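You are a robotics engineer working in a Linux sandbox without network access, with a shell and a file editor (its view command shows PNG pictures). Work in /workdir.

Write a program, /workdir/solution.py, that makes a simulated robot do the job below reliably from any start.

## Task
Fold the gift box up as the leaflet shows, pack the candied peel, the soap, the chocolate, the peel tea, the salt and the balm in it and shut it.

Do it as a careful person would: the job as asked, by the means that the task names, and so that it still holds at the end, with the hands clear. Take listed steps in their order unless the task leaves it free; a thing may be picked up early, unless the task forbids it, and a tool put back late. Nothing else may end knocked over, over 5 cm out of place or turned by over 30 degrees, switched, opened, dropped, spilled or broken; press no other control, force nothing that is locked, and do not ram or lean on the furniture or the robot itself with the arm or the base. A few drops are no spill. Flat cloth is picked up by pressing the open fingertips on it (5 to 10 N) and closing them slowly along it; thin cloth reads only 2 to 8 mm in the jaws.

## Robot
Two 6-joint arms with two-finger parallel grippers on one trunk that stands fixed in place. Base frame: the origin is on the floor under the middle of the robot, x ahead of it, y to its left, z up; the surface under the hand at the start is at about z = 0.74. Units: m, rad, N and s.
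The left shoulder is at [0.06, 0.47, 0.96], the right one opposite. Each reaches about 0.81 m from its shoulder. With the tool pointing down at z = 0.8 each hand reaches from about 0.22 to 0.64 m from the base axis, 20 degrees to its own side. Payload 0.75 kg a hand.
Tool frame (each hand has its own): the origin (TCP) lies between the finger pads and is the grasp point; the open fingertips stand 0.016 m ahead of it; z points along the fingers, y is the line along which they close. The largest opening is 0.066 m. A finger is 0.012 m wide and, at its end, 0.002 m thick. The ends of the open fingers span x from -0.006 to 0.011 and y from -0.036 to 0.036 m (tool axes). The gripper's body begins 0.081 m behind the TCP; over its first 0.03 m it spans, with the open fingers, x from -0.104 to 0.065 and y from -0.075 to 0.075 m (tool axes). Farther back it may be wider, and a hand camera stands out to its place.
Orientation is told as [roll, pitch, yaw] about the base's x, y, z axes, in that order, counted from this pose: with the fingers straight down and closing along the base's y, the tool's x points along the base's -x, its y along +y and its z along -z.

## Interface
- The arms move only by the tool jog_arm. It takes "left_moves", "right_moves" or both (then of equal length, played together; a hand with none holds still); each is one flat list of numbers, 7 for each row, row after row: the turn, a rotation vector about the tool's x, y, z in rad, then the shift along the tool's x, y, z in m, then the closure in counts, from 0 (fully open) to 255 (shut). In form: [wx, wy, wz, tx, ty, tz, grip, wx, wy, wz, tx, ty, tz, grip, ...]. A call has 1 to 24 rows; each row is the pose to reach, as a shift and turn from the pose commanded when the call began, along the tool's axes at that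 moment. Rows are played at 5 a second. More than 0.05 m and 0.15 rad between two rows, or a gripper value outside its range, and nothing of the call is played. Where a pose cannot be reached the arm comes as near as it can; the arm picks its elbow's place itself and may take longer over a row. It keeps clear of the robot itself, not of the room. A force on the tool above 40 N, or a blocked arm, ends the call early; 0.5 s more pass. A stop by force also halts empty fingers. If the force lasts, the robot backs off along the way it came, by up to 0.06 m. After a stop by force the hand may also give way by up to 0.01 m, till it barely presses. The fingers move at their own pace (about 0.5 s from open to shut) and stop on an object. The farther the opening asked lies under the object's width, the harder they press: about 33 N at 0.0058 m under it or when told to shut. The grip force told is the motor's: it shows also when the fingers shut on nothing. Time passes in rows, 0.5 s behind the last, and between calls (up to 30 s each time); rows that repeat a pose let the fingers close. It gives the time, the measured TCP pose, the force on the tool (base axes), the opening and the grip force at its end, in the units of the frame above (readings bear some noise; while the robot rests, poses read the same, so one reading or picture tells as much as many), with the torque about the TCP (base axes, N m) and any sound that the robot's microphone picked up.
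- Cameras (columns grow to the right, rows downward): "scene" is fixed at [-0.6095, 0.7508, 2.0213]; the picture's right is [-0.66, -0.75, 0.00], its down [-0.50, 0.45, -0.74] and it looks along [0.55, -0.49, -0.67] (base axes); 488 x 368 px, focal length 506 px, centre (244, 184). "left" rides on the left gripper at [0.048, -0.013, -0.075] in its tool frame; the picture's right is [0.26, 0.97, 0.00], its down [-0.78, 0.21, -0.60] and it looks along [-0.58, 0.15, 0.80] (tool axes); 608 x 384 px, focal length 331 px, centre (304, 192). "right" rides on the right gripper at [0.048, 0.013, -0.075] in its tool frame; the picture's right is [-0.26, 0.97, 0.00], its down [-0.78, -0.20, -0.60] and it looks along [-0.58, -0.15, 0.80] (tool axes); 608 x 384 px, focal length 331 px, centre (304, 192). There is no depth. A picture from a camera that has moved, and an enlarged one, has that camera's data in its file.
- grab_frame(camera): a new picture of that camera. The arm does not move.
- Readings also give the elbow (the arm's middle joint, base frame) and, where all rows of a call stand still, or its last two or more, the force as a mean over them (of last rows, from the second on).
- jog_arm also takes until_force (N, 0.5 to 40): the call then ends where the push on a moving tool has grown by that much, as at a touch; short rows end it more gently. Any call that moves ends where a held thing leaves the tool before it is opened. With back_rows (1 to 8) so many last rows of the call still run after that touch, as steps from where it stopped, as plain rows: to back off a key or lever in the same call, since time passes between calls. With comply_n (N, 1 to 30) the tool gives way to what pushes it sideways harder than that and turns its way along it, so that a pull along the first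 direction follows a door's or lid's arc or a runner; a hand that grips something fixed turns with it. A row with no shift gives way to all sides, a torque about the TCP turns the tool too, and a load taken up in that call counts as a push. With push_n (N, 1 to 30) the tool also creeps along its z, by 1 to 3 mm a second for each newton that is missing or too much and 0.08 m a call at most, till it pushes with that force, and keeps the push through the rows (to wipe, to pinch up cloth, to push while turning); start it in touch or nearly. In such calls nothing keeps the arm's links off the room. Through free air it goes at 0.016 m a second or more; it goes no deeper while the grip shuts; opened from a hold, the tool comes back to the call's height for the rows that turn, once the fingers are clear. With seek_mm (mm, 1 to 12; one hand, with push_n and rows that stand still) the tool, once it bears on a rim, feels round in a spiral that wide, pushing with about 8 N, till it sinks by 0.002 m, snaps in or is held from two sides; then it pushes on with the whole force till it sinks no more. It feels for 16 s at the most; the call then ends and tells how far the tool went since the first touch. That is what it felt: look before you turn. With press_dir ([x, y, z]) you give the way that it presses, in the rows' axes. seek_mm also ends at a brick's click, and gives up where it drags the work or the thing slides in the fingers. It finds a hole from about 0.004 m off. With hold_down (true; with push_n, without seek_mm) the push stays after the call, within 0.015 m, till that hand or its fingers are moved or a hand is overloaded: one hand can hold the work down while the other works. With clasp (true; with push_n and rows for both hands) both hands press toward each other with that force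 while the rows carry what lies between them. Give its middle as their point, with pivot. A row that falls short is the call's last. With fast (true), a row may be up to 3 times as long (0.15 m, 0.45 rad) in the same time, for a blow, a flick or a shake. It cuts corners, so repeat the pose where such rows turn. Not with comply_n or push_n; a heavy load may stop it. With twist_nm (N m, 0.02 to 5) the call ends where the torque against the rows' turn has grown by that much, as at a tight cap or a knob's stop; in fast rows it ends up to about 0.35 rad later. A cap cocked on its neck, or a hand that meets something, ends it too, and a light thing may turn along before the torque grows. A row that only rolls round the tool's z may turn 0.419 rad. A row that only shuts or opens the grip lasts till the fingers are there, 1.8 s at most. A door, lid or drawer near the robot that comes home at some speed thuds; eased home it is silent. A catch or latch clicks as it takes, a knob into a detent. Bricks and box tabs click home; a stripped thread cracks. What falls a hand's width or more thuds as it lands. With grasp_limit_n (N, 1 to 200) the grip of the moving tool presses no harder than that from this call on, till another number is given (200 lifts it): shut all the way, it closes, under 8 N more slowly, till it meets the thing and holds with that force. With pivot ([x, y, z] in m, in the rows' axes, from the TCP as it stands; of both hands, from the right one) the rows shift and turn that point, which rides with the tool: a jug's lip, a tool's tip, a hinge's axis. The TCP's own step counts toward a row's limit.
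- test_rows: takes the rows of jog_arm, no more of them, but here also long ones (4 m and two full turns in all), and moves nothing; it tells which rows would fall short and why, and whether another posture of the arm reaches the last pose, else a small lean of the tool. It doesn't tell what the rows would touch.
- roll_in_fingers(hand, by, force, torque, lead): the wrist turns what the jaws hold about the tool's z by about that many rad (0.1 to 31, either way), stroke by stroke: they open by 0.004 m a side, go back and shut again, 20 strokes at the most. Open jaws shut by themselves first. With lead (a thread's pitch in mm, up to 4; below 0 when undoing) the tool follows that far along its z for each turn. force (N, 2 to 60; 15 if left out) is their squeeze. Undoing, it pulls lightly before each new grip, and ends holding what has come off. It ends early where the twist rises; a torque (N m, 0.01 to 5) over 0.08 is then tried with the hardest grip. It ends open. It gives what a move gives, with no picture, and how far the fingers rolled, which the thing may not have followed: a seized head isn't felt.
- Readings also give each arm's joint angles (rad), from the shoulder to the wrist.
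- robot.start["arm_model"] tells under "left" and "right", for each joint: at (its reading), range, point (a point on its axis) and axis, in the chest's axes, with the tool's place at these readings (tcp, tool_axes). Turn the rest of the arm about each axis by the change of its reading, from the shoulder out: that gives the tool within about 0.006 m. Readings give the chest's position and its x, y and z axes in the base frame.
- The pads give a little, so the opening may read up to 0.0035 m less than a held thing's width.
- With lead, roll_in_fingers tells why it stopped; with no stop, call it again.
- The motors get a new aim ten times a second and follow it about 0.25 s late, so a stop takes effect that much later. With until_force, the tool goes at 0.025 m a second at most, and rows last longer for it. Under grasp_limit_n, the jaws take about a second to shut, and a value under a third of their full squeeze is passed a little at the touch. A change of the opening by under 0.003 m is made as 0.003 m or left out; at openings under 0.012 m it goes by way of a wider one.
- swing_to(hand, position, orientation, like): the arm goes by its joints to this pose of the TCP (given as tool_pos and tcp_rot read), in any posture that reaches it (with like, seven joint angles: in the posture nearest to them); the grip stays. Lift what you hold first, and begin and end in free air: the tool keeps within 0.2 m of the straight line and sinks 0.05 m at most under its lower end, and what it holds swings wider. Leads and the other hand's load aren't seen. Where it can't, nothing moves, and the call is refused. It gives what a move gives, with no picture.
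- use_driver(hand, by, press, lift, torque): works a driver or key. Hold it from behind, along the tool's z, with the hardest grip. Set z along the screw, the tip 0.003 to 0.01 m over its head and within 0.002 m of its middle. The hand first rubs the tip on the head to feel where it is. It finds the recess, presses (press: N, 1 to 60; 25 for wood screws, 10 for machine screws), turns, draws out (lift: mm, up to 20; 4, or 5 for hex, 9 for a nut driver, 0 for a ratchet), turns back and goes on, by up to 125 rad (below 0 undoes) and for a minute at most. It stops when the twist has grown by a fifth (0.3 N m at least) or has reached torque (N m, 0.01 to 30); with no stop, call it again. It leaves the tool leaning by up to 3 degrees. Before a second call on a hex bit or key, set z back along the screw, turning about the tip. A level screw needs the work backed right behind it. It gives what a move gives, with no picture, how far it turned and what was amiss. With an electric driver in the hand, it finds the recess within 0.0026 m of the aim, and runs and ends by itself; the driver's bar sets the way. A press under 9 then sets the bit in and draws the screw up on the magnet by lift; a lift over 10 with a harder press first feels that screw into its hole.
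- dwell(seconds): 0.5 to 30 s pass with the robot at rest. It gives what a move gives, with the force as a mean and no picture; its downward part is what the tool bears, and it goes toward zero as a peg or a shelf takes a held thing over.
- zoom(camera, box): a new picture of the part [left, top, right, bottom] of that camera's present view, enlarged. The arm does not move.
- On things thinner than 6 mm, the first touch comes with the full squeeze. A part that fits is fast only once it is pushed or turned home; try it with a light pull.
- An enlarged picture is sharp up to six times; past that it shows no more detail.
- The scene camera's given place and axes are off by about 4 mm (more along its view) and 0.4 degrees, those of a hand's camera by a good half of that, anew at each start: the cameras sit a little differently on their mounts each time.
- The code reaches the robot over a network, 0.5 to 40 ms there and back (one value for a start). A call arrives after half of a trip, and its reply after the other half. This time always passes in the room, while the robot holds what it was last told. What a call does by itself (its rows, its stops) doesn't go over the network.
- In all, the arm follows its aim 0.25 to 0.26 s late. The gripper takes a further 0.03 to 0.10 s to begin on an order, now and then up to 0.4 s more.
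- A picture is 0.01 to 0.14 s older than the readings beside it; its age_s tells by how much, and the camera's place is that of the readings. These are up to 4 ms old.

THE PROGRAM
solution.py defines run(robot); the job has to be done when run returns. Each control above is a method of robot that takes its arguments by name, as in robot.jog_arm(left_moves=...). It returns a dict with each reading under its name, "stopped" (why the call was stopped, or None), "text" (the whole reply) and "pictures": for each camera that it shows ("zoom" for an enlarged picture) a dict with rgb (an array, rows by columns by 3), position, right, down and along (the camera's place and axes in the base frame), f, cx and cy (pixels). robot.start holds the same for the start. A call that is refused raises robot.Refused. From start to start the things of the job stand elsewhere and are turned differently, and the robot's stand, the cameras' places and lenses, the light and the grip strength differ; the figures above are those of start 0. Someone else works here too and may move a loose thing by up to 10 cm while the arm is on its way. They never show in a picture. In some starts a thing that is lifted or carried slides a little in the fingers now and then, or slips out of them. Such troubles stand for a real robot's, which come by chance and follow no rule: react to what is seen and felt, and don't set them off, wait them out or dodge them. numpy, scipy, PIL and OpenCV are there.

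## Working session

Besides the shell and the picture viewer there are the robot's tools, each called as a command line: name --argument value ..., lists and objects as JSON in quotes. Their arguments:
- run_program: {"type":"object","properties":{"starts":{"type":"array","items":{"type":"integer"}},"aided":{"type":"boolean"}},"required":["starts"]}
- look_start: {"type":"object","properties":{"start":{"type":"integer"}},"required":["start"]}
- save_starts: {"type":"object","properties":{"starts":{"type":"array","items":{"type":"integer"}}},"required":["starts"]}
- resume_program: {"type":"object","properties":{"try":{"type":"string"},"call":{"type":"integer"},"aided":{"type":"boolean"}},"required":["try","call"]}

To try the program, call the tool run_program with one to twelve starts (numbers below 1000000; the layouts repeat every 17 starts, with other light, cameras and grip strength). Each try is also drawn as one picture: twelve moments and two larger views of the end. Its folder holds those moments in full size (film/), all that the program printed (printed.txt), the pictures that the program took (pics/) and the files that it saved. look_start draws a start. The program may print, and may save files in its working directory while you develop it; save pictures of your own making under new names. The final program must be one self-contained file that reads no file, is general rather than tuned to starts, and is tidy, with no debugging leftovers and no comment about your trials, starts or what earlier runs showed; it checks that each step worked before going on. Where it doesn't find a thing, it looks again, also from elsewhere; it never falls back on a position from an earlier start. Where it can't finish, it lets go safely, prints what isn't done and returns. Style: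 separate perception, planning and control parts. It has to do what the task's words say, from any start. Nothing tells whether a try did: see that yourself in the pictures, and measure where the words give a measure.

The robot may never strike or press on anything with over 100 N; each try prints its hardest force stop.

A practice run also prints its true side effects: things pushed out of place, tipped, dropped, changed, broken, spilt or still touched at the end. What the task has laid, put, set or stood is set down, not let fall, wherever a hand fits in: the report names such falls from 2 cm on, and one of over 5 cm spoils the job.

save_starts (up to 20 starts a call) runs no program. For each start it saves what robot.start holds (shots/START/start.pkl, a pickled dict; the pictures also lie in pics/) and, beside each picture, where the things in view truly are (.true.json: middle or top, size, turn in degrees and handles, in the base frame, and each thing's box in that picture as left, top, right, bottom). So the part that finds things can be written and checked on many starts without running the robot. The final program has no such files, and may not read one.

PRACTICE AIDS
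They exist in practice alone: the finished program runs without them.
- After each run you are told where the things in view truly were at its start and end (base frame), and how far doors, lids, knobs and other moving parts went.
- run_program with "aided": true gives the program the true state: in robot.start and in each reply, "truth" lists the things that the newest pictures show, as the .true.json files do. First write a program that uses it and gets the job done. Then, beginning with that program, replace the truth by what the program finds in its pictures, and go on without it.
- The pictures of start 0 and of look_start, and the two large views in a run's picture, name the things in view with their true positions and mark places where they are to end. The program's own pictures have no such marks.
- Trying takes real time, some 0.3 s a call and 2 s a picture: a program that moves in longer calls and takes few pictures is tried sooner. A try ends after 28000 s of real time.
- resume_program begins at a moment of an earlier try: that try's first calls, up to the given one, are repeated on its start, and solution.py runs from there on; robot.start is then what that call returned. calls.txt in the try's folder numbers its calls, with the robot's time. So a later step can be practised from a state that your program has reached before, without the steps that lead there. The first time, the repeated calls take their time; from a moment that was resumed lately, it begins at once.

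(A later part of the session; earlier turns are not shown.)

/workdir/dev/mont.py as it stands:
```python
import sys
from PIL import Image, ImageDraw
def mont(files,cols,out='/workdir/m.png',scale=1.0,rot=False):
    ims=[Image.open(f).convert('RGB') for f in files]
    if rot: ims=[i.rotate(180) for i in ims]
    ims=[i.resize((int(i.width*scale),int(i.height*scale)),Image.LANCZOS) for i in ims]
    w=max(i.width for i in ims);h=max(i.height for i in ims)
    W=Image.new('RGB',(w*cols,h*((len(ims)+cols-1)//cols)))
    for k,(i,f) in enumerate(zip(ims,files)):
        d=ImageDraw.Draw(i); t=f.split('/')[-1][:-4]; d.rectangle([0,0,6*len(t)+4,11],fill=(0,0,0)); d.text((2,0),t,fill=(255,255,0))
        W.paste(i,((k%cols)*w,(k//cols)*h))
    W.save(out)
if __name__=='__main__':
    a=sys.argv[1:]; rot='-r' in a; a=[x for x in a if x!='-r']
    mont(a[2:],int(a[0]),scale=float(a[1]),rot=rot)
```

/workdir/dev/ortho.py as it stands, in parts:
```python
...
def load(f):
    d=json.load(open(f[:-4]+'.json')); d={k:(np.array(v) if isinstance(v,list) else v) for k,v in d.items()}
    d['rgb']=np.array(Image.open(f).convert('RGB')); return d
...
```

run_program --starts '[81001,81002,81003,81004,81005,81006,81007,81008,81009,81010,81011,81012]' --aided false

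```text
start 81001: the program ran to its end; ended at 1822 s after 1151 calls; force stops 0; side effects: none; picture: runs/130_start81001/film.png
truly, at the start (base frame, m): gift box middle [0.395, 0.057, 0.741], turned -19.0 degrees; candied peel middle [0.309, -0.191, 0.749], turned -110.0 degrees; gift box inside top [0.396, 0.059, 0.743], turned -19.0 degrees; soap middle [0.437, -0.241, 0.749], turned -74.0 degrees; chocolate middle [0.509, -0.238, 0.748], turned -64.0 degrees; peel tea middle [0.384, -0.36, 0.749], turned -59.0 degrees; salt middle [0.473, -0.399, 0.749], turned -68.0 degrees; balm middle [0.543, -0.327, 0.748], turned -88.0 degrees; gift box left front ear middle [0.243, -0.003, 0.741], turned to -0.0 degrees (shut 90.0, open 0.0); gift box left side middle [0.278, 0.098, 0.741], turned to 0.0 degrees (shut 90.0, open 0.0); gift box front wall middle [0.359, -0.046, 0.741], turned to -0.0 degrees (shut 90.0, open 0.0); gift box wall top middle [0.349, -0.075, 0.741], turned to -0.0 degrees (shut 90.0, open 0.0); gift box inner wall middle [0.339, -0.104, 0.741], turned to -0.0 degrees (shut 90.0, open 0.0); gift box left back ear middle [0.314, 0.2, 0.741], turned to 0.0 degrees (shut 90.0, open 0.0); gift box back wall middle [0.431, 0.16, 0.741], turned to -0.0 degrees (shut 90.0, open 0.0); gift box right front ear middle [0.477, -0.085, 0.741], turned to -0.0 degrees (shut 90.0, open 0.0)
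truly, at the end (base frame, m): gift box middle [0.355, -0.021, 0.741], turned -1.0 degrees; candied peel middle [0.413, -0.048, 0.752], turned 179.0 degrees; gift box inside top [0.356, -0.019, 0.743], turned -1.0 degrees; soap middle [0.299, -0.046, 0.752], turned 180.0 degrees; chocolate middle [0.357, 0.012, 0.751], turned 179.0 degrees; peel tea middle [0.413, 0.009, 0.752], turned -109.0 degrees; salt middle [0.304, 0.011, 0.752], turned -78.0 degrees; balm middle [0.357, -0.045, 0.751], turned -106.0 degrees; gift box wall top middle [0.354, -0.099, 0.797], turned to 88.8 degrees (shut 90.0, open 0.0); gift box front wall middle [0.354, -0.102, 0.769], turned to 89.5 degrees (shut 90.0, open 0.0); gift box inner wall middle [0.354, -0.095, 0.77], turned to 90.5 degrees (shut 90.0, open 0.0); gift box back wall middle [0.357, 0.062, 0.769], turned to 87.8 degrees (shut 90.0, open 0.0); gift box left back ear middle [0.29, 0.059, 0.769], turned to 89.6 degrees (shut 90.0, open 0.0); gift box right back ear middle [0.425, 0.056, 0.769], turned to 89.5 degrees (shut 90.0, open 0.0); gift box lid middle [0.356, -0.014, 0.794], turned to 94.1 degrees (shut 90.0, open 0.0); gift box left side middle [0.259, -0.018, 0.769], turned to 89.6 degrees (shut 90.0, open 0.0)
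truly, parts that move: gift box left front ear turns from 90 (shut) to 0 (open) degrees: -0 at the start, -30.1 to 155.3 on the way, 89.6 at the end; gift box left side turns from 90 (shut) to 0 (open) degrees: 0 at the start, 0 to 148.8 on the way, 89.6 at the end; gift box front wall turns from 90 (shut) to 0 (open) degrees: -0 at the start, -2.9 to 90.6 on the way, 89.5 at the end; gift box wall top turns from 90 (shut) to 0 (open) degrees: -0 at the start, -0.2 to 90.2 on the way, 88.8 at the end; gift box inner wall turns from 90 (shut) to 0 (open) degrees: -0 at the start, -0 to 132.2 on the way, 90.5 at the end; gift box left back ear turns from 90 (shut) to 0 (open) degrees: 0 at the start, -30.6 to 155.1 on the way, 89.6 at the end; gift box back wall turns from 90 (shut) to 0 (open) degrees: -0 at the start, -0.9 to 90.5 on the way, 87.8 at the end; gift box right front ear turns from 90 (shut) to 0 (open) degrees: -0 at the start, -42.8 to 152 on the way, 89.6 at the end
The box is folded, packed and shut.

start 81002: the program ran to its end; ended at 1644 s after 1010 calls; force stops 0; side effects: none; picture: runs/130_start81002/film.png
truly, at the start (base frame, m): gift box middle [0.449, 0.036, 0.741], turned 6.0 degrees; candied peel middle [0.337, -0.272, 0.749], turned -93.0 degrees; gift box inside top [0.449, 0.038, 0.743], turned 6.0 degrees; soap middle [0.433, -0.247, 0.749], turned -82.0 degrees; chocolate middle [0.549, -0.245, 0.748], turned -107.0 degrees; peel tea middle [0.297, -0.384, 0.749], turned -77.0 degrees; salt middle [0.418, -0.355, 0.749], turned -74.0 degrees; balm middle [0.594, -0.359, 0.748], turned -74.0 degrees; gift box left side middle [0.325, 0.024, 0.741], turned to 0.0 degrees (shut 90.0, open 0.0);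 gift box left front ear middle [0.336, -0.083, 0.741], turned to -0.0 degrees (shut 90.0, open 0.0); gift box left back ear middle [0.315, 0.131, 0.741], turned to 0.0 degrees (shut 90.0, open 0.0); gift box front wall middle [0.46, -0.072, 0.741], turned to -0.0 degrees (shut 90.0, open 0.0); gift box wall top middle [0.463, -0.103, 0.741], turned to -0.0 degrees (shut 90.0, open 0.0); gift box inner wall middle [0.466, -0.133, 0.741], turned to -0.0 degrees (shut 90.0, open 0.0); gift box back wall middle [0.438, 0.145, 0.741], turned to -0.0 degrees (shut 90.0, open 0.0); gift box left lid wing middle [0.315, 0.241, 0.741], turned to 0.0 degrees (shut 90.0, open 0.0)
truly, at the end (base frame, m): gift box middle [0.354, -0.023, 0.741], turned -2.0 degrees; candied peel middle [0.412, -0.048, 0.752], turned 178.0 degrees; gift box inside top [0.354, -0.021, 0.743], turned -2.0 degrees; soap middle [0.299, -0.047, 0.752], turned 179.0 degrees; chocolate middle [0.355, 0.011, 0.751], turned 179.0 degrees; peel tea middle [0.412, 0.009, 0.752], turned -40.0 degrees; salt middle [0.3, 0.009, 0.752], turned -93.0 degrees; gift box wall top middle [0.351, -0.101, 0.797], turned to 85.5 degrees (shut 90.0, open 0.0); gift box front wall middle [0.351, -0.105, 0.769], turned to 89.5 degrees (shut 90.0, open 0.0); gift box inner wall middle [0.351, -0.097, 0.77], turned to 93.8 degrees (shut 90.0, open 0.0); gift box back wall middle [0.356, 0.06, 0.769], turned to 87.8 degrees (shut 90.0, open 0.0); gift box left back ear middle [0.289, 0.058, 0.769], turned to 89.6 degrees (shut 90.0, open 0.0); gift box right back ear middle [0.423, 0.053, 0.769], turned to 89.6 degrees (shut 90.0, open 0.0); gift box lid middle [0.354, -0.016, 0.795], turned to 93.5 degrees (shut 90.0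, open 0.0); gift box left side middle [0.257, -0.02, 0.769], turned to 89.5 degrees (shut 90.0, open 0.0); gift box right side middle [0.45, -0.026, 0.769], turned to 89.5 degrees (shut 90.0, open 0.0)
truly, parts that move: gift box left side turns from 90 (shut) to 0 (open) degrees: 0 at the start, 0 to 147.1 on the way, 89.5 at the end; gift box left front ear turns from 90 (shut) to 0 (open) degrees: -0 at the start, -26 to 155.4 on the way, 89.6 at the end; gift box left back ear turns from 90 (shut) to 0 (open) degrees: 0 at the start, -26.4 to 155.3 on the way, 89.6 at the end; gift box front wall turns from 90 (shut) to 0 (open) degrees: -0 at the start, -2.8 to 90.6 on the way, 89.5 at the end; gift box wall top turns from 90 (shut) to 0 (open) degrees: -0 at the start, -0.2 to 86.9 on the way, 85.5 at the end; gift box inner wall turns from 90 (shut) to 0 (open) degrees: -0 at the start, -0 to 130.7 on the way, 93.8 at the end; gift box back wall turns from 90 (shut) to 0 (open) degrees: -0 at the start, -0.5 to 90.5 on the way, 87.8 at the end; gift box left lid wing turns from 90 (shut) to 0 (open) degrees: 0 at the start, 0 to 160.4 on the way, 93.7 at the end
The box is folded, packed and shut.

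start 81003: the program ran to its end; ended at 1634 s after 1010 calls; force stops 0; side effects: none; picture: runs/130_start81003/film.png
truly, at the start (base frame, m): gift box middle [0.409, 0.053, 0.741], turned -34.0 degrees; candied peel middle [0.326, -0.24, 0.749], turned -54.0 degrees; gift box inside top [0.41, 0.054, 0.743], turned -34.0 degrees; soap middle [0.411, -0.225, 0.749], turned -84.0 degrees; chocolate middle [0.552, -0.191, 0.748], turned -80.0 degrees; peel tea middle [0.384, -0.332, 0.749], turned -71.0 degrees; salt middle [0.457, -0.362, 0.749], turned -79.0 degrees; balm middle [0.539, -0.351, 0.748], turned -91.0 degrees; gift box left front ear middle [0.246, 0.033, 0.741], turned to -0.0 degrees (shut 90.0, open 0.0); gift box front wall middle [0.347, -0.038, 0.741], turned to -0.0 degrees (shut 90.0, open 0.0); gift box wall top middle [0.33, -0.063, 0.741], turned to -0.0 degrees (shut 90.0, open 0.0); gift box inner wall middle [0.313, -0.088, 0.741], turned to -0.0 degrees (shut 90.0, open 0.0); gift box left side middle [0.306, 0.122, 0.741], turned to 0.0 degrees (shut 90.0, open 0.0); gift box right front ear middle [0.451, -0.106, 0.741], turned to -0.0 degrees (shut 90.0, open 0.0); gift box left back ear middle [0.366, 0.211, 0.741], turned to 0.0 degrees (shut 90.0, open 0.0); gift box right side middle [0.511, -0.017, 0.741], turned to 0.0 degrees (shut 90.0, open 0.0)
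truly, at the end (base frame, m): gift box middle [0.356, -0.024, 0.741], turned -1.0 degrees; candied peel middle [0.412, -0.05, 0.752], turned -180.0 degrees; gift box inside top [0.356, -0.022, 0.743], turned -1.0 degrees; soap middle [0.301, -0.051, 0.752], turned -179.0 degrees; chocolate middle [0.355, 0.009, 0.751], turned 179.0 degrees; peel tea middle [0.413, 0.004, 0.752], turned -95.0 degrees; salt middle [0.297, 0.005, 0.752], turned -95.0 degrees; balm middle [0.363, -0.049, 0.751], turned -105.0 degrees; gift box wall top middle [0.355, -0.102, 0.797], turned to 87.2 degrees (shut 90.0, open 0.0); gift box front wall middle [0.355, -0.106, 0.769], turned to 89.5 degrees (shut 90.0, open 0.0); gift box inner wall middle [0.355, -0.098, 0.77], turned to 92.0 degrees (shut 90.0, open 0.0); gift box lid flap middle [0.355, -0.094, 0.769], turned to 85.8 degrees (shut 90.0, open 0.0); gift box back wall middle [0.357, 0.059, 0.769], turned to 87.8 degrees (shut 90.0, open 0.0); gift box left back ear middle [0.29, 0.055, 0.769], turned to 89.6 degrees (shut 90.0, open 0.0); gift box right back ear middle [0.424, 0.054, 0.769], turned to 89.6 degrees (shut 90.0, open 0.0); gift box lid middle [0.356, -0.017, 0.794], turned to 94.0 degrees (shut 90.0, open 0.0)
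truly, parts that move: gift box left front ear turns from 90 (shut) to 0 (open) degrees: -0 at the start, -27.4 to 155.4 on the way, 89.6 at the end; gift box front wall turns from 90 (shut) to 0 (open) degrees: -0 at the start, -2.8 to 90.6 on the way, 89.5 at the end; gift box wall top turns from 90 (shut) to 0 (open) degrees: -0 at the start, -0.2 to 88.7 on the way, 87.2 at the end; gift box inner wall turns from 90 (shut) to 0 (open) degrees: -0 at the start, -0 to 133.6 on the way, 92 at the end; gift box left side turns from 90 (shut) to 0 (open) degrees: 0 at the start, 0 to 147.6 on the way, 89.6 at the end; gift box right front ear turns from 90 (shut) to 0 (open) degrees: -0 at the start, -37.4 to 151.4 on the way, 89.6 at the end; gift box left back ear turns from 90 (shut) to 0 (open) degrees: 0 at the start, -27.7 to 155 on the way, 89.6 at the end; gift box right side turns from 90 (shut) to 0 (open) degrees: 0 at the start, 0 to 150.4 on the way, 89.1 at the end
The box is folded, packed and shut.

start 81004: the program ran to its end; ended at 1657 s after 1040 calls; force stops 0; side effects: none; picture: runs/130_start81004/film.png
truly, at the start (base frame, m): gift box middle [0.45, 0.056, 0.741], turned -10.0 degrees; candied peel middle [0.372, -0.277, 0.749], turned -108.0 degrees; gift box inside top [0.45, 0.058, 0.743], turned -10.0 degrees; soap middle [0.462, -0.286, 0.749], turned -101.0 degrees; chocolate middle [0.545, -0.204, 0.748], turned -91.0 degrees; peel tea middle [0.298, -0.327, 0.749], turned -92.0 degrees; salt middle [0.442, -0.394, 0.749], turned -105.0 degrees; balm middle [0.617, -0.294, 0.748], turned -106.0 degrees; gift box left front ear middle [0.309, -0.028, 0.741], turned to -0.0 degrees (shut 90.0, open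 0.0); gift box left side middle [0.328, 0.077, 0.741], turned to 0.0 degrees (shut 90.0, open 0.0); gift box front wall middle [0.431, -0.052, 0.741], turned to -0.0 degrees (shut 90.0, open 0.0); gift box wall top middle [0.426, -0.082, 0.741], turned to -0.0 degrees (shut 90.0, open 0.0); gift box inner wall middle [0.42, -0.112, 0.741], turned to -0.0 degrees (shut 90.0, open 0.0); gift box left back ear middle [0.347, 0.183, 0.741], turned to 0.0 degrees (shut 90.0, open 0.0); gift box back wall middle [0.469, 0.164, 0.741], turned to -0.0 degrees (shut 90.0, open 0.0); gift box right front ear middle [0.553, -0.072, 0.741], turned to -0.0 degrees (shut 90.0, open 0.0)
truly, at the end (base frame, m): gift box middle [0.358, -0.021, 0.741], turned 0.0 degrees; candied peel middle [0.417, -0.048, 0.752], turned -179.0 degrees; gift box inside top [0.358, -0.02, 0.743], turned 0.0 degrees; soap middle [0.306, -0.049, 0.752], turned -178.0 degrees; chocolate middle [0.361, 0.01, 0.751], turned -179.0 degrees; peel tea middle [0.417, 0.008, 0.752], turned -63.0 degrees; salt middle [0.304, 0.007, 0.752], turned -116.0 degrees; balm middle [0.359, -0.046, 0.751], turned -154.0 degrees; gift box wall top middle [0.358, -0.1, 0.797], turned to 88.5 degrees (shut 90.0, open 0.0); gift box front wall middle [0.358, -0.103, 0.769], turned to 89.5 degrees (shut 90.0, open 0.0); gift box inner wall middle [0.358, -0.096, 0.77], turned to 90.8 degrees (shut 90.0, open 0.0); gift box back wall middle [0.358, 0.061, 0.769], turned to 87.8 degrees (shut 90.0, open 0.0); gift box left back ear middle [0.291, 0.057, 0.769], turned to 89.5 degrees (shut 90.0, open 0.0); gift box right back ear middle [0.425, 0.057, 0.769], turned to 89.8 degrees (shut 90.0, open 0.0); gift box lid middle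 [0.358, -0.014, 0.794], turned to 94.1 degrees (shut 90.0, open 0.0); gift box left side middle [0.261, -0.021, 0.769], turned to 89.8 degrees (shut 90.0, open 0.0)
truly, parts that move: gift box left front ear turns from 90 (shut) to 0 (open) degrees: -0 at the start, -27.8 to 154.9 on the way, 89.6 at the end; gift box left side turns from 90 (shut) to 0 (open) degrees: 0 at the start, 0 to 147.8 on the way, 89.8 at the end; gift box front wall turns from 90 (shut) to 0 (open) degrees: -0 at the start, -1.8 to 90.5 on the way, 89.5 at the end; gift box wall top turns from 90 (shut) to 0 (open) degrees: -0 at the start, -0.2 to 90 on the way, 88.5 at the end; gift box inner wall turns from 90 (shut) to 0 (open) degrees: -0 at the start, -0 to 136.3 on the way, 90.8 at the end; gift box left back ear turns from 90 (shut) to 0 (open) degrees: 0 at the start, -27.8 to 155.4 on the way, 89.5 at the end; gift box back wall turns from 90 (shut) to 0 (open) degrees: -0 at the start, -0.5 to 90.5 on the way, 87.8 at the end; gift box right front ear turns from 90 (shut) to 0 (open) degrees: -0 at the start, -38.8 to 153.9 on the way, 89.6 at the end
The box is folded, packed and shut.

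start 81005: the program ran to its end; ended at 1675 s after 1073 calls; force stops 0; side effects: none; picture: runs/130_start81005/film.png
truly, at the start (base frame, m): gift box middle [0.389, 0.055, 0.741], turned 5.0 degrees; candied peel middle [0.307, -0.25, 0.749], turned -78.0 degrees; gift box inside top [0.389, 0.056, 0.743], turned 5.0 degrees; soap middle [0.458, -0.26, 0.749], turned -114.0 degrees; chocolate middle [0.572, -0.211, 0.748], turned -71.0 degrees; peel tea middle [0.346, -0.36, 0.749], turned -88.0 degrees; salt middle [0.421, -0.405, 0.749], turned -118.0 degrees; balm middle [0.502, -0.364, 0.748], turned -120.0 degrees; gift box left side middle [0.265, 0.044, 0.741], turned to -0.0 degrees (shut 90.0, open 0.0); gift box left front ear middle [0.274, -0.063, 0.741], turned to -0.0 degrees (shut 90.0, open 0.0); gift box front wall middle [0.398, -0.054, 0.741], turned to -0.0 degrees (shut 90.0, open 0.0); gift box left back ear middle [0.256, 0.151, 0.741], turned to 0.0 degrees (shut 90.0, open 0.0); gift box wall top middle [0.401, -0.085, 0.741], turned to -0.0 degrees (shut 90.0, open 0.0); gift box back wall middle [0.38, 0.163, 0.741], turned to -0.0 degrees (shut 90.0, open 0.0); gift box inner wall middle [0.403, -0.115, 0.741], turned to -0.0 degrees (shut 90.0, open 0.0); gift box right side middle [0.512, 0.065, 0.741], turned to 0.0 degrees (shut 90.0, open 0.0)
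truly, at the end (base frame, m): gift box middle [0.366, -0.016, 0.741], turned 0.0 degrees; candied peel middle [0.422, -0.043, 0.752], turned -178.0 degrees; gift box inside top [0.366, -0.014, 0.743], turned 0.0 degrees; soap middle [0.312, -0.045, 0.752], turned -179.0 degrees; chocolate middle [0.368, 0.019, 0.751], turned 0.0 degrees; peel tea middle [0.422, 0.014, 0.752], turned -103.0 degrees; salt middle [0.311, 0.014, 0.752], turned -98.0 degrees; balm middle [0.37, -0.04, 0.751], turned -135.0 degrees; gift box wall top middle [0.365, -0.094, 0.797], turned to 88.3 degrees (shut 90.0, open 0.0); gift box front wall middle [0.365, -0.098, 0.769], turned to 89.5 degrees (shut 90.0, open 0.0); gift box inner wall middle [0.365, -0.091, 0.77], turned to 91.0 degrees (shut 90.0, open 0.0); gift box back wall middle [0.366, 0.067, 0.769], turned to 87.9 degrees (shut 90.0, open 0.0); gift box left back ear middle [0.299, 0.063, 0.769], turned to 89.6 degrees (shut 90.0, open 0.0); gift box right back ear middle [0.433, 0.062, 0.769], turned to 89.6 degrees (shut 90.0, open 0.0); gift box lid middle [0.366, -0.009, 0.793], turned to 94.6 degrees (shut 90.0, open 0.0); gift box left side middle [0.269, -0.015, 0.769], turned to 89.7 degrees (shut 90.0, open 0.0)
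truly, parts that move: gift box left side turns from 90 (shut) to 0 (open) degrees: -0 at the start, -0 to 147.1 on the way, 89.7 at the end; gift box left front ear turns from 90 (shut) to 0 (open) degrees: -0 at the start, -26.1 to 155.1 on the way, 89.6 at the end; gift box front wall turns from 90 (shut) to 0 (open) degrees: -0 at the start, -2.3 to 90.6 on the way, 89.5 at the end; gift box left back ear turns from 90 (shut) to 0 (open) degrees: 0 at the start, -26.4 to 154.7 on the way, 89.6 at the end; gift box wall top turns from 90 (shut) to 0 (open) degrees: -0 at the start, -0.2 to 89.9 on the way, 88.3 at the end; gift box back wall turns from 90 (shut) to 0 (open) degrees: -0 at the start, -0.6 to 90.5 on the way, 87.9 at the end; gift box inner wall turns from 90 (shut) to 0 (open) degrees: -0 at the start, -0 to 132.7 on the way, 91 at the end; gift box right side turns from 90 (shut) to 0 (open) degrees: 0 at the start, 0 to 151.7 on the way, 89.7 at the end
The box is folded, packed and shut.

start 81006: the program ran to its end; ended at 1745 s after 1091 calls; force stops 0; side effects: none; picture: runs/130_start81006/film.png
truly, at the start (base frame, m): gift box middle [0.421, 0.021, 0.741], turned 11.0 degrees; candied peel middle [0.346, -0.233, 0.749], turned -97.0 degrees; gift box inside top [0.421, 0.022, 0.743], turned 11.0 degrees; soap middle [0.449, -0.249, 0.749], turned -114.0 degrees; chocolate middle [0.554, -0.25, 0.748], turned -62.0 degrees; peel tea middle [0.351, -0.367, 0.749], turned -64.0 degrees; salt middle [0.451, -0.364, 0.749], turned -63.0 degrees; balm middle [0.546, -0.335, 0.748], turned -86.0 degrees; gift box left side middle [0.299, -0.003, 0.741], turned to 0.0 degrees (shut 90.0, open 0.0); gift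 box left front ear middle [0.32, -0.109, 0.741], turned to -0.0 degrees (shut 90.0, open 0.0); gift box left back ear middle [0.279, 0.103, 0.741], turned to 0.0 degrees (shut 90.0, open 0.0); gift box front wall middle [0.442, -0.087, 0.741], turned to -0.0 degrees (shut 90.0, open 0.0); gift box back wall middle [0.4, 0.128, 0.741], turned to -0.0 degrees (shut 90.0, open 0.0); gift box wall top middle [0.448, -0.117, 0.741], turned to -0.0 degrees (shut 90.0, open 0.0); gift box inner wall middle [0.453, -0.147, 0.741], turned to -0.0 degrees (shut 90.0, open 0.0); gift box left lid wing middle [0.269, 0.212, 0.741], turned to 0.0 degrees (shut 90.0, open 0.0)
truly, at the end (base frame, m): gift box middle [0.358, -0.028, 0.741], turned -1.0 degrees; candied peel middle [0.413, -0.055, 0.752], turned 180.0 degrees; gift box inside top [0.358, -0.026, 0.743], turned -1.0 degrees; soap middle [0.298, -0.052, 0.752], turned 179.0 degrees; chocolate middle [0.357, 0.008, 0.751], turned -1.0 degrees; peel tea middle [0.421, 0.001, 0.752], turned -55.0 degrees; salt middle [0.303, 0.003, 0.752], turned -79.0 degrees; balm middle [0.356, -0.052, 0.751], turned -133.0 degrees; gift box wall top middle [0.356, -0.106, 0.797], turned to 87.4 degrees (shut 90.0, open 0.0); gift box front wall middle [0.356, -0.11, 0.769], turned to 89.5 degrees (shut 90.0, open 0.0); gift box inner wall middle [0.356, -0.102, 0.77], turned to 91.9 degrees (shut 90.0, open 0.0); gift box back wall middle [0.359, 0.055, 0.769], turned to 87.8 degrees (shut 90.0, open 0.0); gift box left back ear middle [0.292, 0.052, 0.769], turned to 89.5 degrees (shut 90.0, open 0.0); gift box right back ear middle [0.426, 0.049, 0.769], turned to 89.5 degrees (shut 90.0, open 0.0); gift box lid middle [0.358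, -0.021, 0.795], turned to 93.4 degrees (shut 90.0, open 0.0); gift box left side middle [0.261, -0.026, 0.769], turned to 89.5 degrees (shut 90.0, open 0.0)
truly, parts that move: gift box left side turns from 90 (shut) to 0 (open) degrees: 0 at the start, 0 to 148 on the way, 89.5 at the end; gift box left front ear turns from 90 (shut) to 0 (open) degrees: -0 at the start, -27.8 to 154.7 on the way, 89.6 at the end; gift box left back ear turns from 90 (shut) to 0 (open) degrees: 0 at the start, -27.8 to 155.3 on the way, 89.5 at the end; gift box front wall turns from 90 (shut) to 0 (open) degrees: -0 at the start, -1.7 to 90.6 on the way, 89.5 at the end; gift box back wall turns from 90 (shut) to 0 (open) degrees: -0 at the start, -0.8 to 90.5 on the way, 87.8 at the end; gift box wall top turns from 90 (shut) to 0 (open) degrees: -0 at the start, -0.2 to 88.8 on the way, 87.4 at the end; gift box inner wall turns from 90 (shut) to 0 (open) degrees: -0 at the start, -0 to 135 on the way, 91.9 at the end; gift box left lid wing turns from 90 (shut) to 0 (open) degrees: 0 at the start, 0 to 157.1 on the way, 91.7 at the end
The box is folded, packed and shut.

start 81007: the program ran to its end; ended at 1682 s after 1081 calls; force stops 0; side effects: none; picture: runs/130_start81007/film.png
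truly, at the start (base frame, m): gift box middle [0.44, 0.025, 0.741], turned -17.0 degrees; candied peel middle [0.309, -0.199, 0.749], turned -111.0 degrees; gift box inside top [0.44, 0.027, 0.743], turned -17.0 degrees; soap middle [0.463, -0.271, 0.749], turned -102.0 degrees; chocolate middle [0.562, -0.198, 0.748], turned -105.0 degrees; salt middle [0.437, -0.386, 0.749], turned -81.0 degrees; balm middle [0.535, -0.369, 0.748], turned -60.0 degrees; gift box left front ear middle [0.29, -0.042, 0.741], turned to -0.0 degrees (shut 90.0, open 0.0); gift box left side middle [0.321, 0.061, 0.741], turned to 0.0 degrees (shut 90.0, open 0.0); gift box front wall middle [0.409, -0.079, 0.741], turned to -0.0 degrees (shut 90.0, open 0.0); gift box wall top middle [0.4, -0.109, 0.741], turned to -0.0 degrees (shut 90.0, open 0.0); gift box inner wall middle [0.391, -0.138, 0.741], turned to -0.0 degrees (shut 90.0, open 0.0); gift box left back ear middle [0.352, 0.164, 0.741], turned to 0.0 degrees (shut 90.0, open 0.0); gift box back wall middle [0.471, 0.13, 0.741], turned to -0.0 degrees (shut 90.0, open 0.0); gift box right front ear middle [0.528, -0.113, 0.741], turned to -0.0 degrees (shut 90.0, open 0.0); gift box right side middle [0.559, -0.01, 0.741], turned to 0.0 degrees (shut 90.0, open 0.0)
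truly, at the end (base frame, m): gift box middle [0.36, -0.019, 0.741], turned 0.0 degrees; candied peel middle [0.415, -0.046, 0.752], turned -178.0 degrees; gift box inside top [0.36, -0.017, 0.743], turned 0.0 degrees; soap middle [0.303, -0.048, 0.752], turned -177.0 degrees; chocolate middle [0.362, 0.019, 0.751], turned -180.0 degrees; peel tea middle [0.418, 0.013, 0.752], turned -87.0 degrees; salt middle [0.302, 0.01, 0.752], turned -94.0 degrees; balm middle [0.362, -0.042, 0.751], turned -72.0 degrees; gift box wall top middle [0.36, -0.098, 0.797], turned to 88.8 degrees (shut 90.0, open 0.0); gift box front wall middle [0.36, -0.101, 0.769], turned to 89.5 degrees (shut 90.0, open 0.0); gift box inner wall middle [0.36, -0.094, 0.77], turned to 90.4 degrees (shut 90.0, open 0.0); gift box back wall middle [0.36, 0.064, 0.769], turned to 87.8 degrees (shut 90.0, open 0.0); gift box left back ear middle [0.292, 0.059, 0.769], turned to 89.5 degrees (shut 90.0, open 0.0); gift box right back ear middle [0.427, 0.06, 0.769], turned to 89.6 degrees (shut 90.0, open 0.0); gift box lid middle [0.36, -0.012, 0.794], turned to 94.0 degrees (shut 90.0, open 0.0); gift box left side middle [0.263, -0.019, 0.769], turned to 89.6 degrees (shut 90.0, open 0.0)
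truly, parts that move: gift box left front ear turns from 90 (shut) to 0 (open) degrees: -0 at the start, -24.6 to 155.5 on the way, 89.6 at the end; gift box left side turns from 90 (shut) to 0 (open) degrees: 0 at the start, 0 to 146.6 on the way, 89.6 at the end; gift box front wall turns from 90 (shut) to 0 (open) degrees: -0 at the start, -2.6 to 90.6 on the way, 89.5 at the end; gift box wall top turns from 90 (shut) to 0 (open) degrees: -0 at the start, -0.3 to 90.3 on the way, 88.8 at the end; gift box inner wall turns from 90 (shut) to 0 (open) degrees: -0 at the start, -0 to 133.8 on the way, 90.4 at the end; gift box left back ear turns from 90 (shut) to 0 (open) degrees: 0 at the start, -24.9 to 155.8 on the way, 89.5 at the end; gift box back wall turns from 90 (shut) to 0 (open) degrees: -0 at the start, -0.5 to 90.5 on the way, 87.8 at the end; gift box right front ear turns from 90 (shut) to 0 (open) degrees: -0 at the start, -34.4 to 151.9 on the way, 89.6 at the end
The box is folded, packed and shut.

start 81008: the program ran to its end; ended at 1719 s after 1110 calls; force stops 0; side effects: none; picture: runs/130_start81008/film.png
truly, at the start (base frame, m): gift box middle [0.419, 0.076, 0.741], turned -19.0 degrees; candied peel middle [0.336, -0.234, 0.749], turned -115.0 degrees; gift box inside top [0.42, 0.078, 0.743], turned -19.0 degrees; soap middle [0.477, -0.219, 0.749], turned -124.0 degrees; chocolate middle [0.555, -0.181, 0.748], turned -68.0 degrees; peel tea middle [0.368, -0.338, 0.749], turned -103.0 degrees; salt middle [0.475, -0.369, 0.749], turned -107.0 degrees; balm middle [0.556, -0.395, 0.748], turned -84.0 degrees; gift box left front ear middle [0.267, 0.015, 0.741], turned to -0.0 degrees (shut 90.0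, open 0.0); gift box wall top middle [0.374, -0.056, 0.741], turned to -0.0 degrees (shut 90.0, open 0.0); gift box front wall middle [0.384, -0.027, 0.741], turned to -0.0 degrees (shut 90.0, open 0.0); gift box inner wall middle [0.364, -0.085, 0.741], turned to -0.0 degrees (shut 90.0, open 0.0); gift box left side middle [0.302, 0.117, 0.741], turned to 0.0 degrees (shut 90.0, open 0.0); gift box right front ear middle [0.501, -0.066, 0.741], turned to -0.0 degrees (shut 90.0, open 0.0); gift box left back ear middle [0.337, 0.219, 0.741], turned to 0.0 degrees (shut 90.0, open 0.0); gift box back wall middle [0.455, 0.18, 0.741], turned to -0.0 degrees (shut 90.0, open 0.0)
truly, at the end (base frame, m): gift box middle [0.359, -0.02, 0.741], turned -1.0 degrees; candied peel middle [0.411, -0.05, 0.752], turned -179.0 degrees; gift box inside top [0.359, -0.019, 0.743], turned -1.0 degrees; soap middle [0.307, -0.049, 0.752], turned -178.0 degrees; chocolate middle [0.362, 0.012, 0.751], turned 0.0 degrees; peel tea middle [0.417, 0.008, 0.752], turned -135.0 degrees; salt middle [0.306, 0.007, 0.752], turned -117.0 degrees; gift box wall top middle [0.358, -0.099, 0.797], turned to 88.4 degrees (shut 90.0, open 0.0); gift box front wall middle [0.358, -0.102, 0.769], turned to 89.5 degrees (shut 90.0, open 0.0); gift box inner wall middle [0.358, -0.095, 0.77], turned to 90.9 degrees (shut 90.0, open 0.0); gift box back wall middle [0.36, 0.062, 0.769], turned to 87.8 degrees (shut 90.0, open 0.0); gift box left back ear middle [0.292, 0.059, 0.769], turned to 89.5 degrees (shut 90.0, open 0.0); gift box right back ear middle [0.427, 0.057, 0.769], turned to 89.5 degrees (shut 90.0, open 0.0); gift box lid middle [0.359, -0.013, 0.795], turned to 93.6 degrees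 (shut 90.0, open 0.0); gift box left side middle [0.262, -0.019, 0.769], turned to 89.5 degrees (shut 90.0, open 0.0); gift box left lid wing middle [0.268, -0.015, 0.773], turned to 92.3 degrees (shut 90.0, open 0.0)
truly, parts that move: gift box left front ear turns from 90 (shut) to 0 (open) degrees: -0 at the start, -24 to 155.4 on the way, 89.6 at the end; gift box wall top turns from 90 (shut) to 0 (open) degrees: -0 at the start, -0.1 to 89.8 on the way, 88.4 at the end; gift box front wall turns from 90 (shut) to 0 (open) degrees: -0 at the start, -2.5 to 90.6 on the way, 89.5 at the end; gift box inner wall turns from 90 (shut) to 0 (open) degrees: -0 at the start, -0.1 to 133.6 on the way, 90.9 at the end; gift box left side turns from 90 (shut) to 0 (open) degrees: 0 at the start, 0 to 146.4 on the way, 89.5 at the end; gift box right front ear turns from 90 (shut) to 0 (open) degrees: -0 at the start, -41.7 to 152.9 on the way, 89.6 at the end; gift box left back ear turns from 90 (shut) to 0 (open) degrees: 0 at the start, -24.3 to 154.9 on the way, 89.5 at the end; gift box back wall turns from 90 (shut) to 0 (open) degrees: -0 at the start, -0.9 to 90.5 on the way, 87.8 at the end
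The box is folded, packed and shut.

start 81009: the program ran to its end; ended at 1627 s after 991 calls; force stops 0; side effects: none; picture: runs/130_start81009/film.png
truly, at the start (base frame, m): gift box middle [0.423, 0.055, 0.741], turned 22.0 degrees; candied peel middle [0.307, -0.187, 0.749], turned -95.0 degrees; gift box inside top [0.422, 0.057, 0.743], turned 22.0 degrees; soap middle [0.443, -0.245, 0.749], turned -67.0 degrees; peel tea middle [0.327, -0.365, 0.749], turned -91.0 degrees; salt middle [0.472, -0.333, 0.749], turned -110.0 degrees; balm middle [0.607, -0.383, 0.748], turned -98.0 degrees; gift box left side middle [0.307, 0.009, 0.741], turned to 0.0 degrees (shut 90.0, open 0.0); gift box left back ear middle [0.268, 0.109, 0.741], turned to 0.0 degrees (shut 90.0, open 0.0); gift box left front ear middle [0.347, -0.091, 0.741], turned to -0.0 degrees (shut 90.0, open 0.0); gift box back wall middle [0.382, 0.157, 0.741], turned to -0.0 degrees (shut 90.0, open 0.0); gift box front wall middle [0.463, -0.046, 0.741], turned to -0.0 degrees (shut 90.0, open 0.0); gift box wall top middle [0.474, -0.075, 0.741], turned to -0.0 degrees (shut 90.0, open 0.0); gift box left lid wing middle [0.237, 0.214, 0.741], turned to 0.0 degrees (shut 90.0, open 0.0); gift box inner wall middle [0.486, -0.103, 0.741], turned to -0.0 degrees (shut 90.0, open 0.0); gift box lid middle [0.344, 0.253, 0.741], turned to -0.0 degrees (shut 90.0, open 0.0)
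truly, at the end (base frame, m): gift box middle [0.358, -0.021, 0.741], turned 2.0 degrees; candied peel middle [0.418, -0.046, 0.752], turned -177.0 degrees; gift box inside top [0.358, -0.02, 0.743], turned 2.0 degrees; soap middle [0.302, -0.054, 0.752], turned -176.0 degrees; chocolate middle [0.357, 0.014, 0.751], turned -178.0 degrees; peel tea middle [0.412, 0.01, 0.752], turned -171.0 degrees; salt middle [0.302, 0.004, 0.752], turned -127.0 degrees; gift box wall top middle [0.361, -0.1, 0.797], turned to 88.7 degrees (shut 90.0, open 0.0); gift box front wall middle [0.361, -0.103, 0.769], turned to 89.5 degrees (shut 90.0, open 0.0); gift box inner wall middle [0.361, -0.096, 0.77], turned to 90.5 degrees (shut 90.0, open 0.0); gift box back wall middle [0.356, 0.061, 0.769], turned to 87.8 degrees (shut 90.0, open 0.0); gift box left back ear middle [0.289, 0.055, 0.769], turned to 89.6 degrees (shut 90.0, open 0.0); gift box right back ear middle [0.423, 0.059, 0.769], turned to 89.5 degrees (shut 90.0, open 0.0); gift box lid middle [0.358, -0.014, 0.794], turned to 94.4 degrees (shut 90.0, open 0.0); gift box left side middle [0.262, -0.024, 0.769], turned to 89.6 degrees (shut 90.0, open 0.0); gift box right side middle [0.455, -0.018, 0.769], turned to 89.6 degrees (shut 90.0, open 0.0)
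truly, parts that move: gift box left side turns from 90 (shut) to 0 (open) degrees: 0 at the start, 0 to 147.5 on the way, 89.6 at the end; gift box left back ear turns from 90 (shut) to 0 (open) degrees: 0 at the start, -27.8 to 154.9 on the way, 89.6 at the end; gift box left front ear turns from 90 (shut) to 0 (open) degrees: -0 at the start, -27.5 to 154.9 on the way, 89.6 at the end; gift box back wall turns from 90 (shut) to 0 (open) degrees: -0 at the start, -0.8 to 90.5 on the way, 87.8 at the end; gift box front wall turns from 90 (shut) to 0 (open) degrees: -0 at the start, -1.9 to 90.6 on the way, 89.5 at the end; gift box wall top turns from 90 (shut) to 0 (open) degrees: -0 at the start, -0.2 to 90.2 on the way, 88.7 at the end; gift box left lid wing turns from 90 (shut) to 0 (open) degrees: 0 at the start, 0 to 157.6 on the way, 92.2 at the end; gift box inner wall turns from 90 (shut) to 0 (open) degrees: -0 at the start, -0 to 132.8 on the way, 90.5 at the end
The box is folded, packed and shut.

start 81010: the program ran to its end; ended at 1630 s after 1006 calls; force stops 0; side effects: none; picture: runs/130_start81010/film.png
truly, at the start (base frame, m): gift box middle [0.437, 0.055, 0.741], turned -17.0 degrees; candied peel middle [0.417, -0.326, 0.749], turned -83.0 degrees; gift box inside top [0.437, 0.056, 0.743], turned -17.0 degrees; soap middle [0.416, -0.241, 0.749], turned -87.0 degrees; chocolate middle [0.527, -0.213, 0.748], turned -124.0 degrees; peel tea middle [0.304, -0.327, 0.749], turned -110.0 degrees; salt middle [0.482, -0.343, 0.749], turned -89.0 degrees; balm middle [0.474, -0.428, 0.748], turned -95.0 degrees; gift box left front ear middle [0.286, -0.011, 0.741], turned to -0.0 degrees (shut 90.0, open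 0.0); gift box front wall middle [0.404, -0.049, 0.741], turned to -0.0 degrees (shut 90.0, open 0.0); gift box wall top middle [0.395, -0.079, 0.741], turned to -0.0 degrees (shut 90.0, open 0.0); gift box left side middle [0.318, 0.092, 0.741], turned to 0.0 degrees (shut 90.0, open 0.0); gift box inner wall middle [0.386, -0.108, 0.741], turned to -0.0 degrees (shut 90.0, open 0.0); gift box left back ear middle [0.351, 0.195, 0.741], turned to 0.0 degrees (shut 90.0, open 0.0); gift box right front ear middle [0.523, -0.085, 0.741], turned to -0.0 degrees (shut 90.0, open 0.0); gift box back wall middle [0.469, 0.159, 0.741], turned to -0.0 degrees (shut 90.0, open 0.0)
truly, at the end (base frame, m): gift box middle [0.357, -0.015, 0.741], turned 0.0 degrees; candied peel middle [0.416, -0.04, 0.752], turned -179.0 degrees; gift box inside top [0.357, -0.013, 0.743], turned 0.0 degrees; soap middle [0.302, -0.044, 0.752], turned -179.0 degrees; chocolate middle [0.36, 0.02, 0.751], turned 180.0 degrees; peel tea middle [0.417, 0.015, 0.752], turned 158.0 degrees; salt middle [0.306, 0.013, 0.752], turned -106.0 degrees; balm middle [0.361, -0.038, 0.751], turned -101.0 degrees; gift box wall top middle [0.357, -0.093, 0.797], turned to 88.6 degrees (shut 90.0, open 0.0); gift box front wall middle [0.357, -0.097, 0.769], turned to 89.5 degrees (shut 90.0, open 0.0); gift box inner wall middle [0.357, -0.09, 0.77], turned to 90.7 degrees (shut 90.0, open 0.0); gift box back wall middle [0.358, 0.068, 0.769], turned to 87.8 degrees (shut 90.0, open 0.0); gift box left back ear middle [0.29, 0.064, 0.769], turned to 89.6 degrees (shut 90.0, open 0.0); gift box right back ear middle [0.425, 0.063, 0.769], turned to 89.5 degrees (shut 90.0, open 0.0); gift box lid middle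 [0.357, -0.008, 0.794], turned to 94.0 degrees (shut 90.0, open 0.0); gift box left side middle [0.261, -0.014, 0.769], turned to 89.6 degrees (shut 90.0, open 0.0)
truly, parts that move: gift box left front ear turns from 90 (shut) to 0 (open) degrees: -0 at the start, -24 to 154.7 on the way, 89.6 at the end; gift box front wall turns from 90 (shut) to 0 (open) degrees: -0 at the start, -3.2 to 90.6 on the way, 89.5 at the end; gift box wall top turns from 90 (shut) to 0 (open) degrees: -0 at the start, -0.2 to 90.1 on the way, 88.6 at the end; gift box left side turns from 90 (shut) to 0 (open) degrees: 0 at the start, 0 to 146.4 on the way, 89.6 at the end; gift box inner wall turns from 90 (shut) to 0 (open) degrees: -0 at the start, -0 to 134.1 on the way, 90.7 at the end; gift box left back ear turns from 90 (shut) to 0 (open) degrees: 0 at the start, -24.3 to 155 on the way, 89.6 at the end; gift box right front ear turns from 90 (shut) to 0 (open) degrees: -0 at the start, -32.6 to 151.3 on the way, 89.6 at the end; gift box back wall turns from 90 (shut) to 0 (open) degrees: -0 at the start, -1.2 to 90.5 on the way, 87.8 at the end
The box is folded, packed and shut.

start 81011: the program ran to its end; ended at 1667 s after 1032 calls; force stops 0; side effects: none; picture: runs/130_start81011/film.png
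truly, at the start (base frame, m): gift box middle [0.462, 0.044, 0.741], turned 3.0 degrees; gift box inside top [0.462, 0.046, 0.743], turned 3.0 degrees; soap middle [0.422, -0.281, 0.749], turned -116.0 degrees; chocolate middle [0.522, -0.21, 0.748], turned -70.0 degrees; peel tea middle [0.313, -0.406, 0.749], turned -65.0 degrees; salt middle [0.478, -0.36, 0.749], turned -120.0 degrees; balm middle [0.564, -0.335, 0.748], turned -72.0 degrees; gift box left side middle [0.338, 0.039, 0.741], turned to 0.0 degrees (shut 90.0, open 0.0); gift box left front ear middle [0.343, -0.069, 0.741], turned to -0.0 degrees (shut 90.0, open 0.0); gift box left back ear middle [0.333, 0.146, 0.741], turned to 0.0 degrees (shut 90.0, open 0.0); gift box front wall middle [0.467, -0.065, 0.741], turned to -0.0 degrees (shut 90.0, open 0.0); gift box back wall middle [0.457, 0.154, 0.741], turned to -0.0 degrees (shut 90.0, open 0.0); gift box wall top middle [0.468, -0.096, 0.741], turned to -0.0 degrees (shut 90.0, open 0.0); gift box inner wall middle [0.47, -0.126, 0.741], turned to -0.0 degrees (shut 90.0, open 0.0); gift box left lid wing middle [0.339, 0.256, 0.741], turned to 0.0 degrees (shut 90.0, open 0.0); gift box right side middle [0.586, 0.05, 0.741], turned to 0.0 degrees (shut 90.0, open 0.0)
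truly, at the end (base frame, m): gift box middle [0.359, -0.018, 0.741], turned 1.0 degrees; candied peel middle [0.415, -0.043, 0.752], turned -178.0 degrees; gift box inside top [0.359, -0.016, 0.743], turned 1.0 degrees; soap middle [0.305, -0.047, 0.752], turned -177.0 degrees; chocolate middle [0.357, 0.014, 0.751], turned -179.0 degrees; peel tea middle [0.415, 0.014, 0.752], turned -137.0 degrees; salt middle [0.301, 0.011, 0.752], turned -133.0 degrees; balm middle [0.359, -0.042, 0.751], turned -115.0 degrees; gift box wall top middle [0.36, -0.096, 0.797], turned to 88.7 degrees (shut 90.0, open 0.0); gift box front wall middle [0.36, -0.099, 0.769], turned to 89.5 degrees (shut 90.0, open 0.0); gift box inner wall middle [0.36, -0.092, 0.77], turned to 90.5 degrees (shut 90.0, open 0.0); gift box back wall middle [0.358, 0.065, 0.769], turned to 87.8 degrees (shut 90.0, open 0.0); gift box left back ear middle [0.291, 0.06, 0.769], turned to 89.5 degrees (shut 90.0, open 0.0); gift box right back ear middle [0.425, 0.062, 0.769], turned to 89.5 degrees (shut 90.0, open 0.0); gift box lid middle [0.359, -0.011, 0.795], turned to 93.6 degrees (shut 90.0, open 0.0); gift box left side middle [0.262, -0.019, 0.769], turned to 89.5 degrees (shut 90.0, open 0.0)
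truly, parts that move: gift box left side turns from 90 (shut) to 0 (open) degrees: 0 at the start, 0 to 147.9 on the way, 89.5 at the end; gift box left front ear turns from 90 (shut) to 0 (open) degrees: -0 at the start, -27.8 to 155.4 on the way, 89.6 at the end; gift box left back ear turns from 90 (shut) to 0 (open) degrees: 0 at the start, -27.8 to 155.2 on the way, 89.5 at the end; gift box front wall turns from 90 (shut) to 0 (open) degrees: -0 at the start, -4.7 to 90.6 on the way, 89.5 at the end; gift box back wall turns from 90 (shut) to 0 (open) degrees: -0 at the start, -1.4 to 90.5 on the way, 87.8 at the end; gift box wall top turns from 90 (shut) to 0 (open) degrees: -0 at the start, -0.2 to 90.2 on the way, 88.7 at the end; gift box inner wall turns from 90 (shut) to 0 (open) degrees: -0 at the start, -0 to 133.7 on the way, 90.5 at the end; gift box left lid wing turns from 90 (shut) to 0 (open) degrees: 0 at the start, 0 to 158 on the way, 92.3 at the end
The box is folded, packed and shut.

start 81012: the program ran to its end; ended at 1754 s after 1153 calls; force stops 0; side effects: none; picture: runs/130_start81012/film.png
truly, at the start (base frame, m): gift box middle [0.458, 0.067, 0.741], turned 0.0 degrees; candied peel middle [0.298, -0.204, 0.749], turned -103.0 degrees; gift box inside top [0.458, 0.069, 0.743], turned 0.0 degrees; soap middle [0.438, -0.287, 0.749], turned -113.0 degrees; chocolate middle [0.573, -0.278, 0.748], turned -107.0 degrees; peel tea middle [0.328, -0.335, 0.749], turned -109.0 degrees; salt middle [0.45, -0.369, 0.749], turned -99.0 degrees; balm middle [0.543, -0.412, 0.748], turned -53.0 degrees; gift box left front ear middle [0.333, -0.04, 0.741], turned to -0.0 degrees (shut 90.0, open 0.0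); gift box left side middle [0.334, 0.068, 0.741], turned to 0.0 degrees (shut 90.0, open 0.0); gift box front wall middle [0.457, -0.042, 0.741], turned to -0.0 degrees (shut 90.0, open 0.0); gift box wall top middle [0.457, -0.073, 0.741], turned to -0.0 degrees (shut 90.0, open 0.0); gift box left back ear middle [0.334, 0.175, 0.741], turned to 0.0 degrees (shut 90.0, open 0.0); gift box inner wall middle [0.457, -0.103, 0.741], turned to -0.0 degrees (shut 90.0, open 0.0); gift box back wall middle [0.458, 0.176, 0.741], turned to -0.0 degrees (shut 90.0, open 0.0); gift box left lid wing middle [0.345, 0.284, 0.741], turned to 0.0 degrees (shut 90.0, open 0.0)
truly, at the end (base frame, m): gift box middle [0.368, -0.014, 0.741], turned 1.0 degrees; candied peel middle [0.424, -0.041, 0.752], turned -178.0 degrees; gift box inside top [0.368, -0.013, 0.743], turned 1.0 degrees; soap middle [0.312, -0.042, 0.752], turned -179.0 degrees; chocolate middle [0.369, 0.021, 0.751], turned -180.0 degrees; peel tea middle [0.429, 0.017, 0.752], turned -76.0 degrees; salt middle [0.311, 0.014, 0.752], turned -113.0 degrees; gift box wall top middle [0.369, -0.093, 0.797], turned to 86.1 degrees (shut 90.0, open 0.0); gift box front wall middle [0.369, -0.096, 0.769], turned to 89.5 degrees (shut 90.0, open 0.0); gift box inner wall middle [0.369, -0.089, 0.77], turned to 93.1 degrees (shut 90.0, open 0.0); gift box lid flap middle [0.369, -0.084, 0.769], turned to 86.1 degrees (shut 90.0, open 0.0); gift box back wall middle [0.367, 0.068, 0.769], turned to 87.8 degrees (shut 90.0, open 0.0); gift box left back ear middle [0.299, 0.063, 0.769], turned to 89.6 degrees (shut 90.0, open 0.0); gift box right back ear middle [0.434, 0.065, 0.769], turned to 89.6 degrees (shut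 90.0, open 0.0); gift box lid middle [0.368, -0.007, 0.794], turned to 93.7 degrees (shut 90.0, open 0.0); gift box left side middle [0.271, -0.016, 0.769], turned to 89.5 degrees (shut 90.0, open 0.0)
truly, parts that move: gift box left front ear turns from 90 (shut) to 0 (open) degrees: -0 at the start, -26.6 to 155.3 on the way, 89.6 at the end; gift box left side turns from 90 (shut) to 0 (open) degrees: 0 at the start, 0 to 147.4 on the way, 89.5 at the end; gift box front wall turns from 90 (shut) to 0 (open) degrees: -0 at the start, -3.9 to 90.5 on the way, 89.5 at the end; gift box wall top turns from 90 (shut) to 0 (open) degrees: -0 at the start, -0.2 to 87.5 on the way, 86.1 at the end; gift box left back ear turns from 90 (shut) to 0 (open) degrees: 0 at the start, -26.9 to 155.1 on the way, 89.6 at the end; gift box inner wall turns from 90 (shut) to 0 (open) degrees: -0 at the start, -0 to 133.1 on the way, 93.1 at the end; gift box back wall turns from 90 (shut) to 0 (open) degrees: -0 at the start, -0.6 to 90.5 on the way, 87.8 at the end; gift box left lid wing turns from 90 (shut) to 0 (open) degrees: 0 at the start, 0 to 156.1 on the way, 91.5 at the end
The box is folded, packed and shut.
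```

```bash
cd /workdir && python3 dev/mont.py 4 0.6 $(for s in 81002 81008 81009 81012; do ls runs/130_start$s/pics/*.png | sort -V | tail -3 | head -1; done; for s in 81002 81008 81009 81012; do ls runs/130_start$s/pics/*.png | sort -V | tail -1; done)
cat > dev/count.py <<'F'
"""counts, per try, the grips of gifts by where the pictures were taken from"""
import glob,json,os,sys
for d in sorted(sum((glob.glob(f'/workdir/runs/{p}_start*') for p in sys.argv[1:]),[])):
    fs=sorted(glob.glob(d+'/pics/*_right.json'),key=lambda f:int(os.path.basename(f).split('_')[0]))
    P=[(int(os.path.basename(f).split('_')[0]),json.load(open(f))['position']) for f in fs]
    P=[(n,p) for n,p in P if n>600]
    s='';to_box=via=0
    for (n,p),(m,q) in zip(P,P[1:]):
        c='h' if p[2]<0.885 else 'g' if p[2]<0.97 else '.'
        if c=='h' and m-n>=9:
            c='H'
            if q[2]>=0.97: to_box+=1
            else: via+=1
        s+=c
    print(os.path.basename(d),'grips for the box',to_box,'by way of a spot',via,s)
F
python3 dev/count.py 128 130
```

```text
128_start7026 grips for the box 6 by way of a spot 0 .....gH.gH.ghgH.gH.ggg.....ghgH.gH...
128_start7029 grips for the box 6 by way of a spot 1 .....gH.gH.gH.gH.gH.hHgH...
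128_start7030 grips for the box 7 by way of a spot 0 .....gH.ggg..........gH.gH..........gH..gH.gH.gH..
128_start7031 grips for the box 6 by way of a spot 2 ....gH.gH.hHgH.gH.gH.hHgH..
128_start7032 grips for the box 6 by way of a spot 1 ......gH.gH.hHgH.gH.gH.gH...
128_start7033 grips for the box 8 by way of a spot 1 ......gH.......gH.gH.hhhgg.......hHgH.....gH..gH.gH.gH...
128_start7034 grips for the box 6 by way of a spot 0 ......gH.ghggg.....gH.gH.gH.gH.gH..
128_start7035 grips for the box 6 by way of a spot 0 ......gH.gH.gH.gH.gH.hH..
128_start7036 grips for the box 6 by way of a spot 1 .....gH.gH.gHgH.gH.gH.gH..
128_start7037 grips for the box 6 by way of a spot 0 ......gH.gH.gH.gH.gH.hhhgg.........gH..
128_start7038 grips for the box 6 by way of a spot 1 .....gH.gH..hHgH.gH.gH.gH..
128_start7039 grips for the box 6 by way of a spot 1 .....gH.gH.hhhgg.......hHgH.gH.gH.gH..
130_start81001 grips for the box 6 by way of a spot 0 ......gH.ghggg.....gH.gH.gH.gH.gH..
130_start81002 grips for the box 6 by way of a spot 0 ......gH.gH.gH.gH.gH.gH..
130_start81003 grips for the box 6 by way of a spot 1 ....gH.gH.hHgH.gH.gH.gH...
130_start81004 grips for the box 6 by way of a spot 0 ......gH.gH.gH.gH.gH.hH..
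130_start81005 grips for the box 7 by way of a spot 1 .....gH..gH.hHgH.gH.......gH.gH.gH..
130_start81006 grips for the box 6 by way of a spot 0 ....gH.gH.gH.gH.gH.gH..
130_start81007 grips for the box 6 by way of a spot 1 ....gH.gH.gHgH.gH.gH.gH..
130_start81008 grips for the box 6 by way of a spot 0 .......gH.ghgH.gH.ggg..........gH.ghgH.gH...
130_start81009 grips for the box 6 by way of a spot 0 .....gH..gH.gH.gH.gH.gH..
130_start81010 grips for the box 6 by way of a spot 0 .....gH.gH.gH..gH.gH..gH..
130_start81011 grips for the box 6 by way of a spot 0 ......gH.gH.gH.gH.gH.hH..
130_start81012 grips for the box 6 by way of a spot 1 .....ghgH.gH.hHgH.gH.gH.gH..
```

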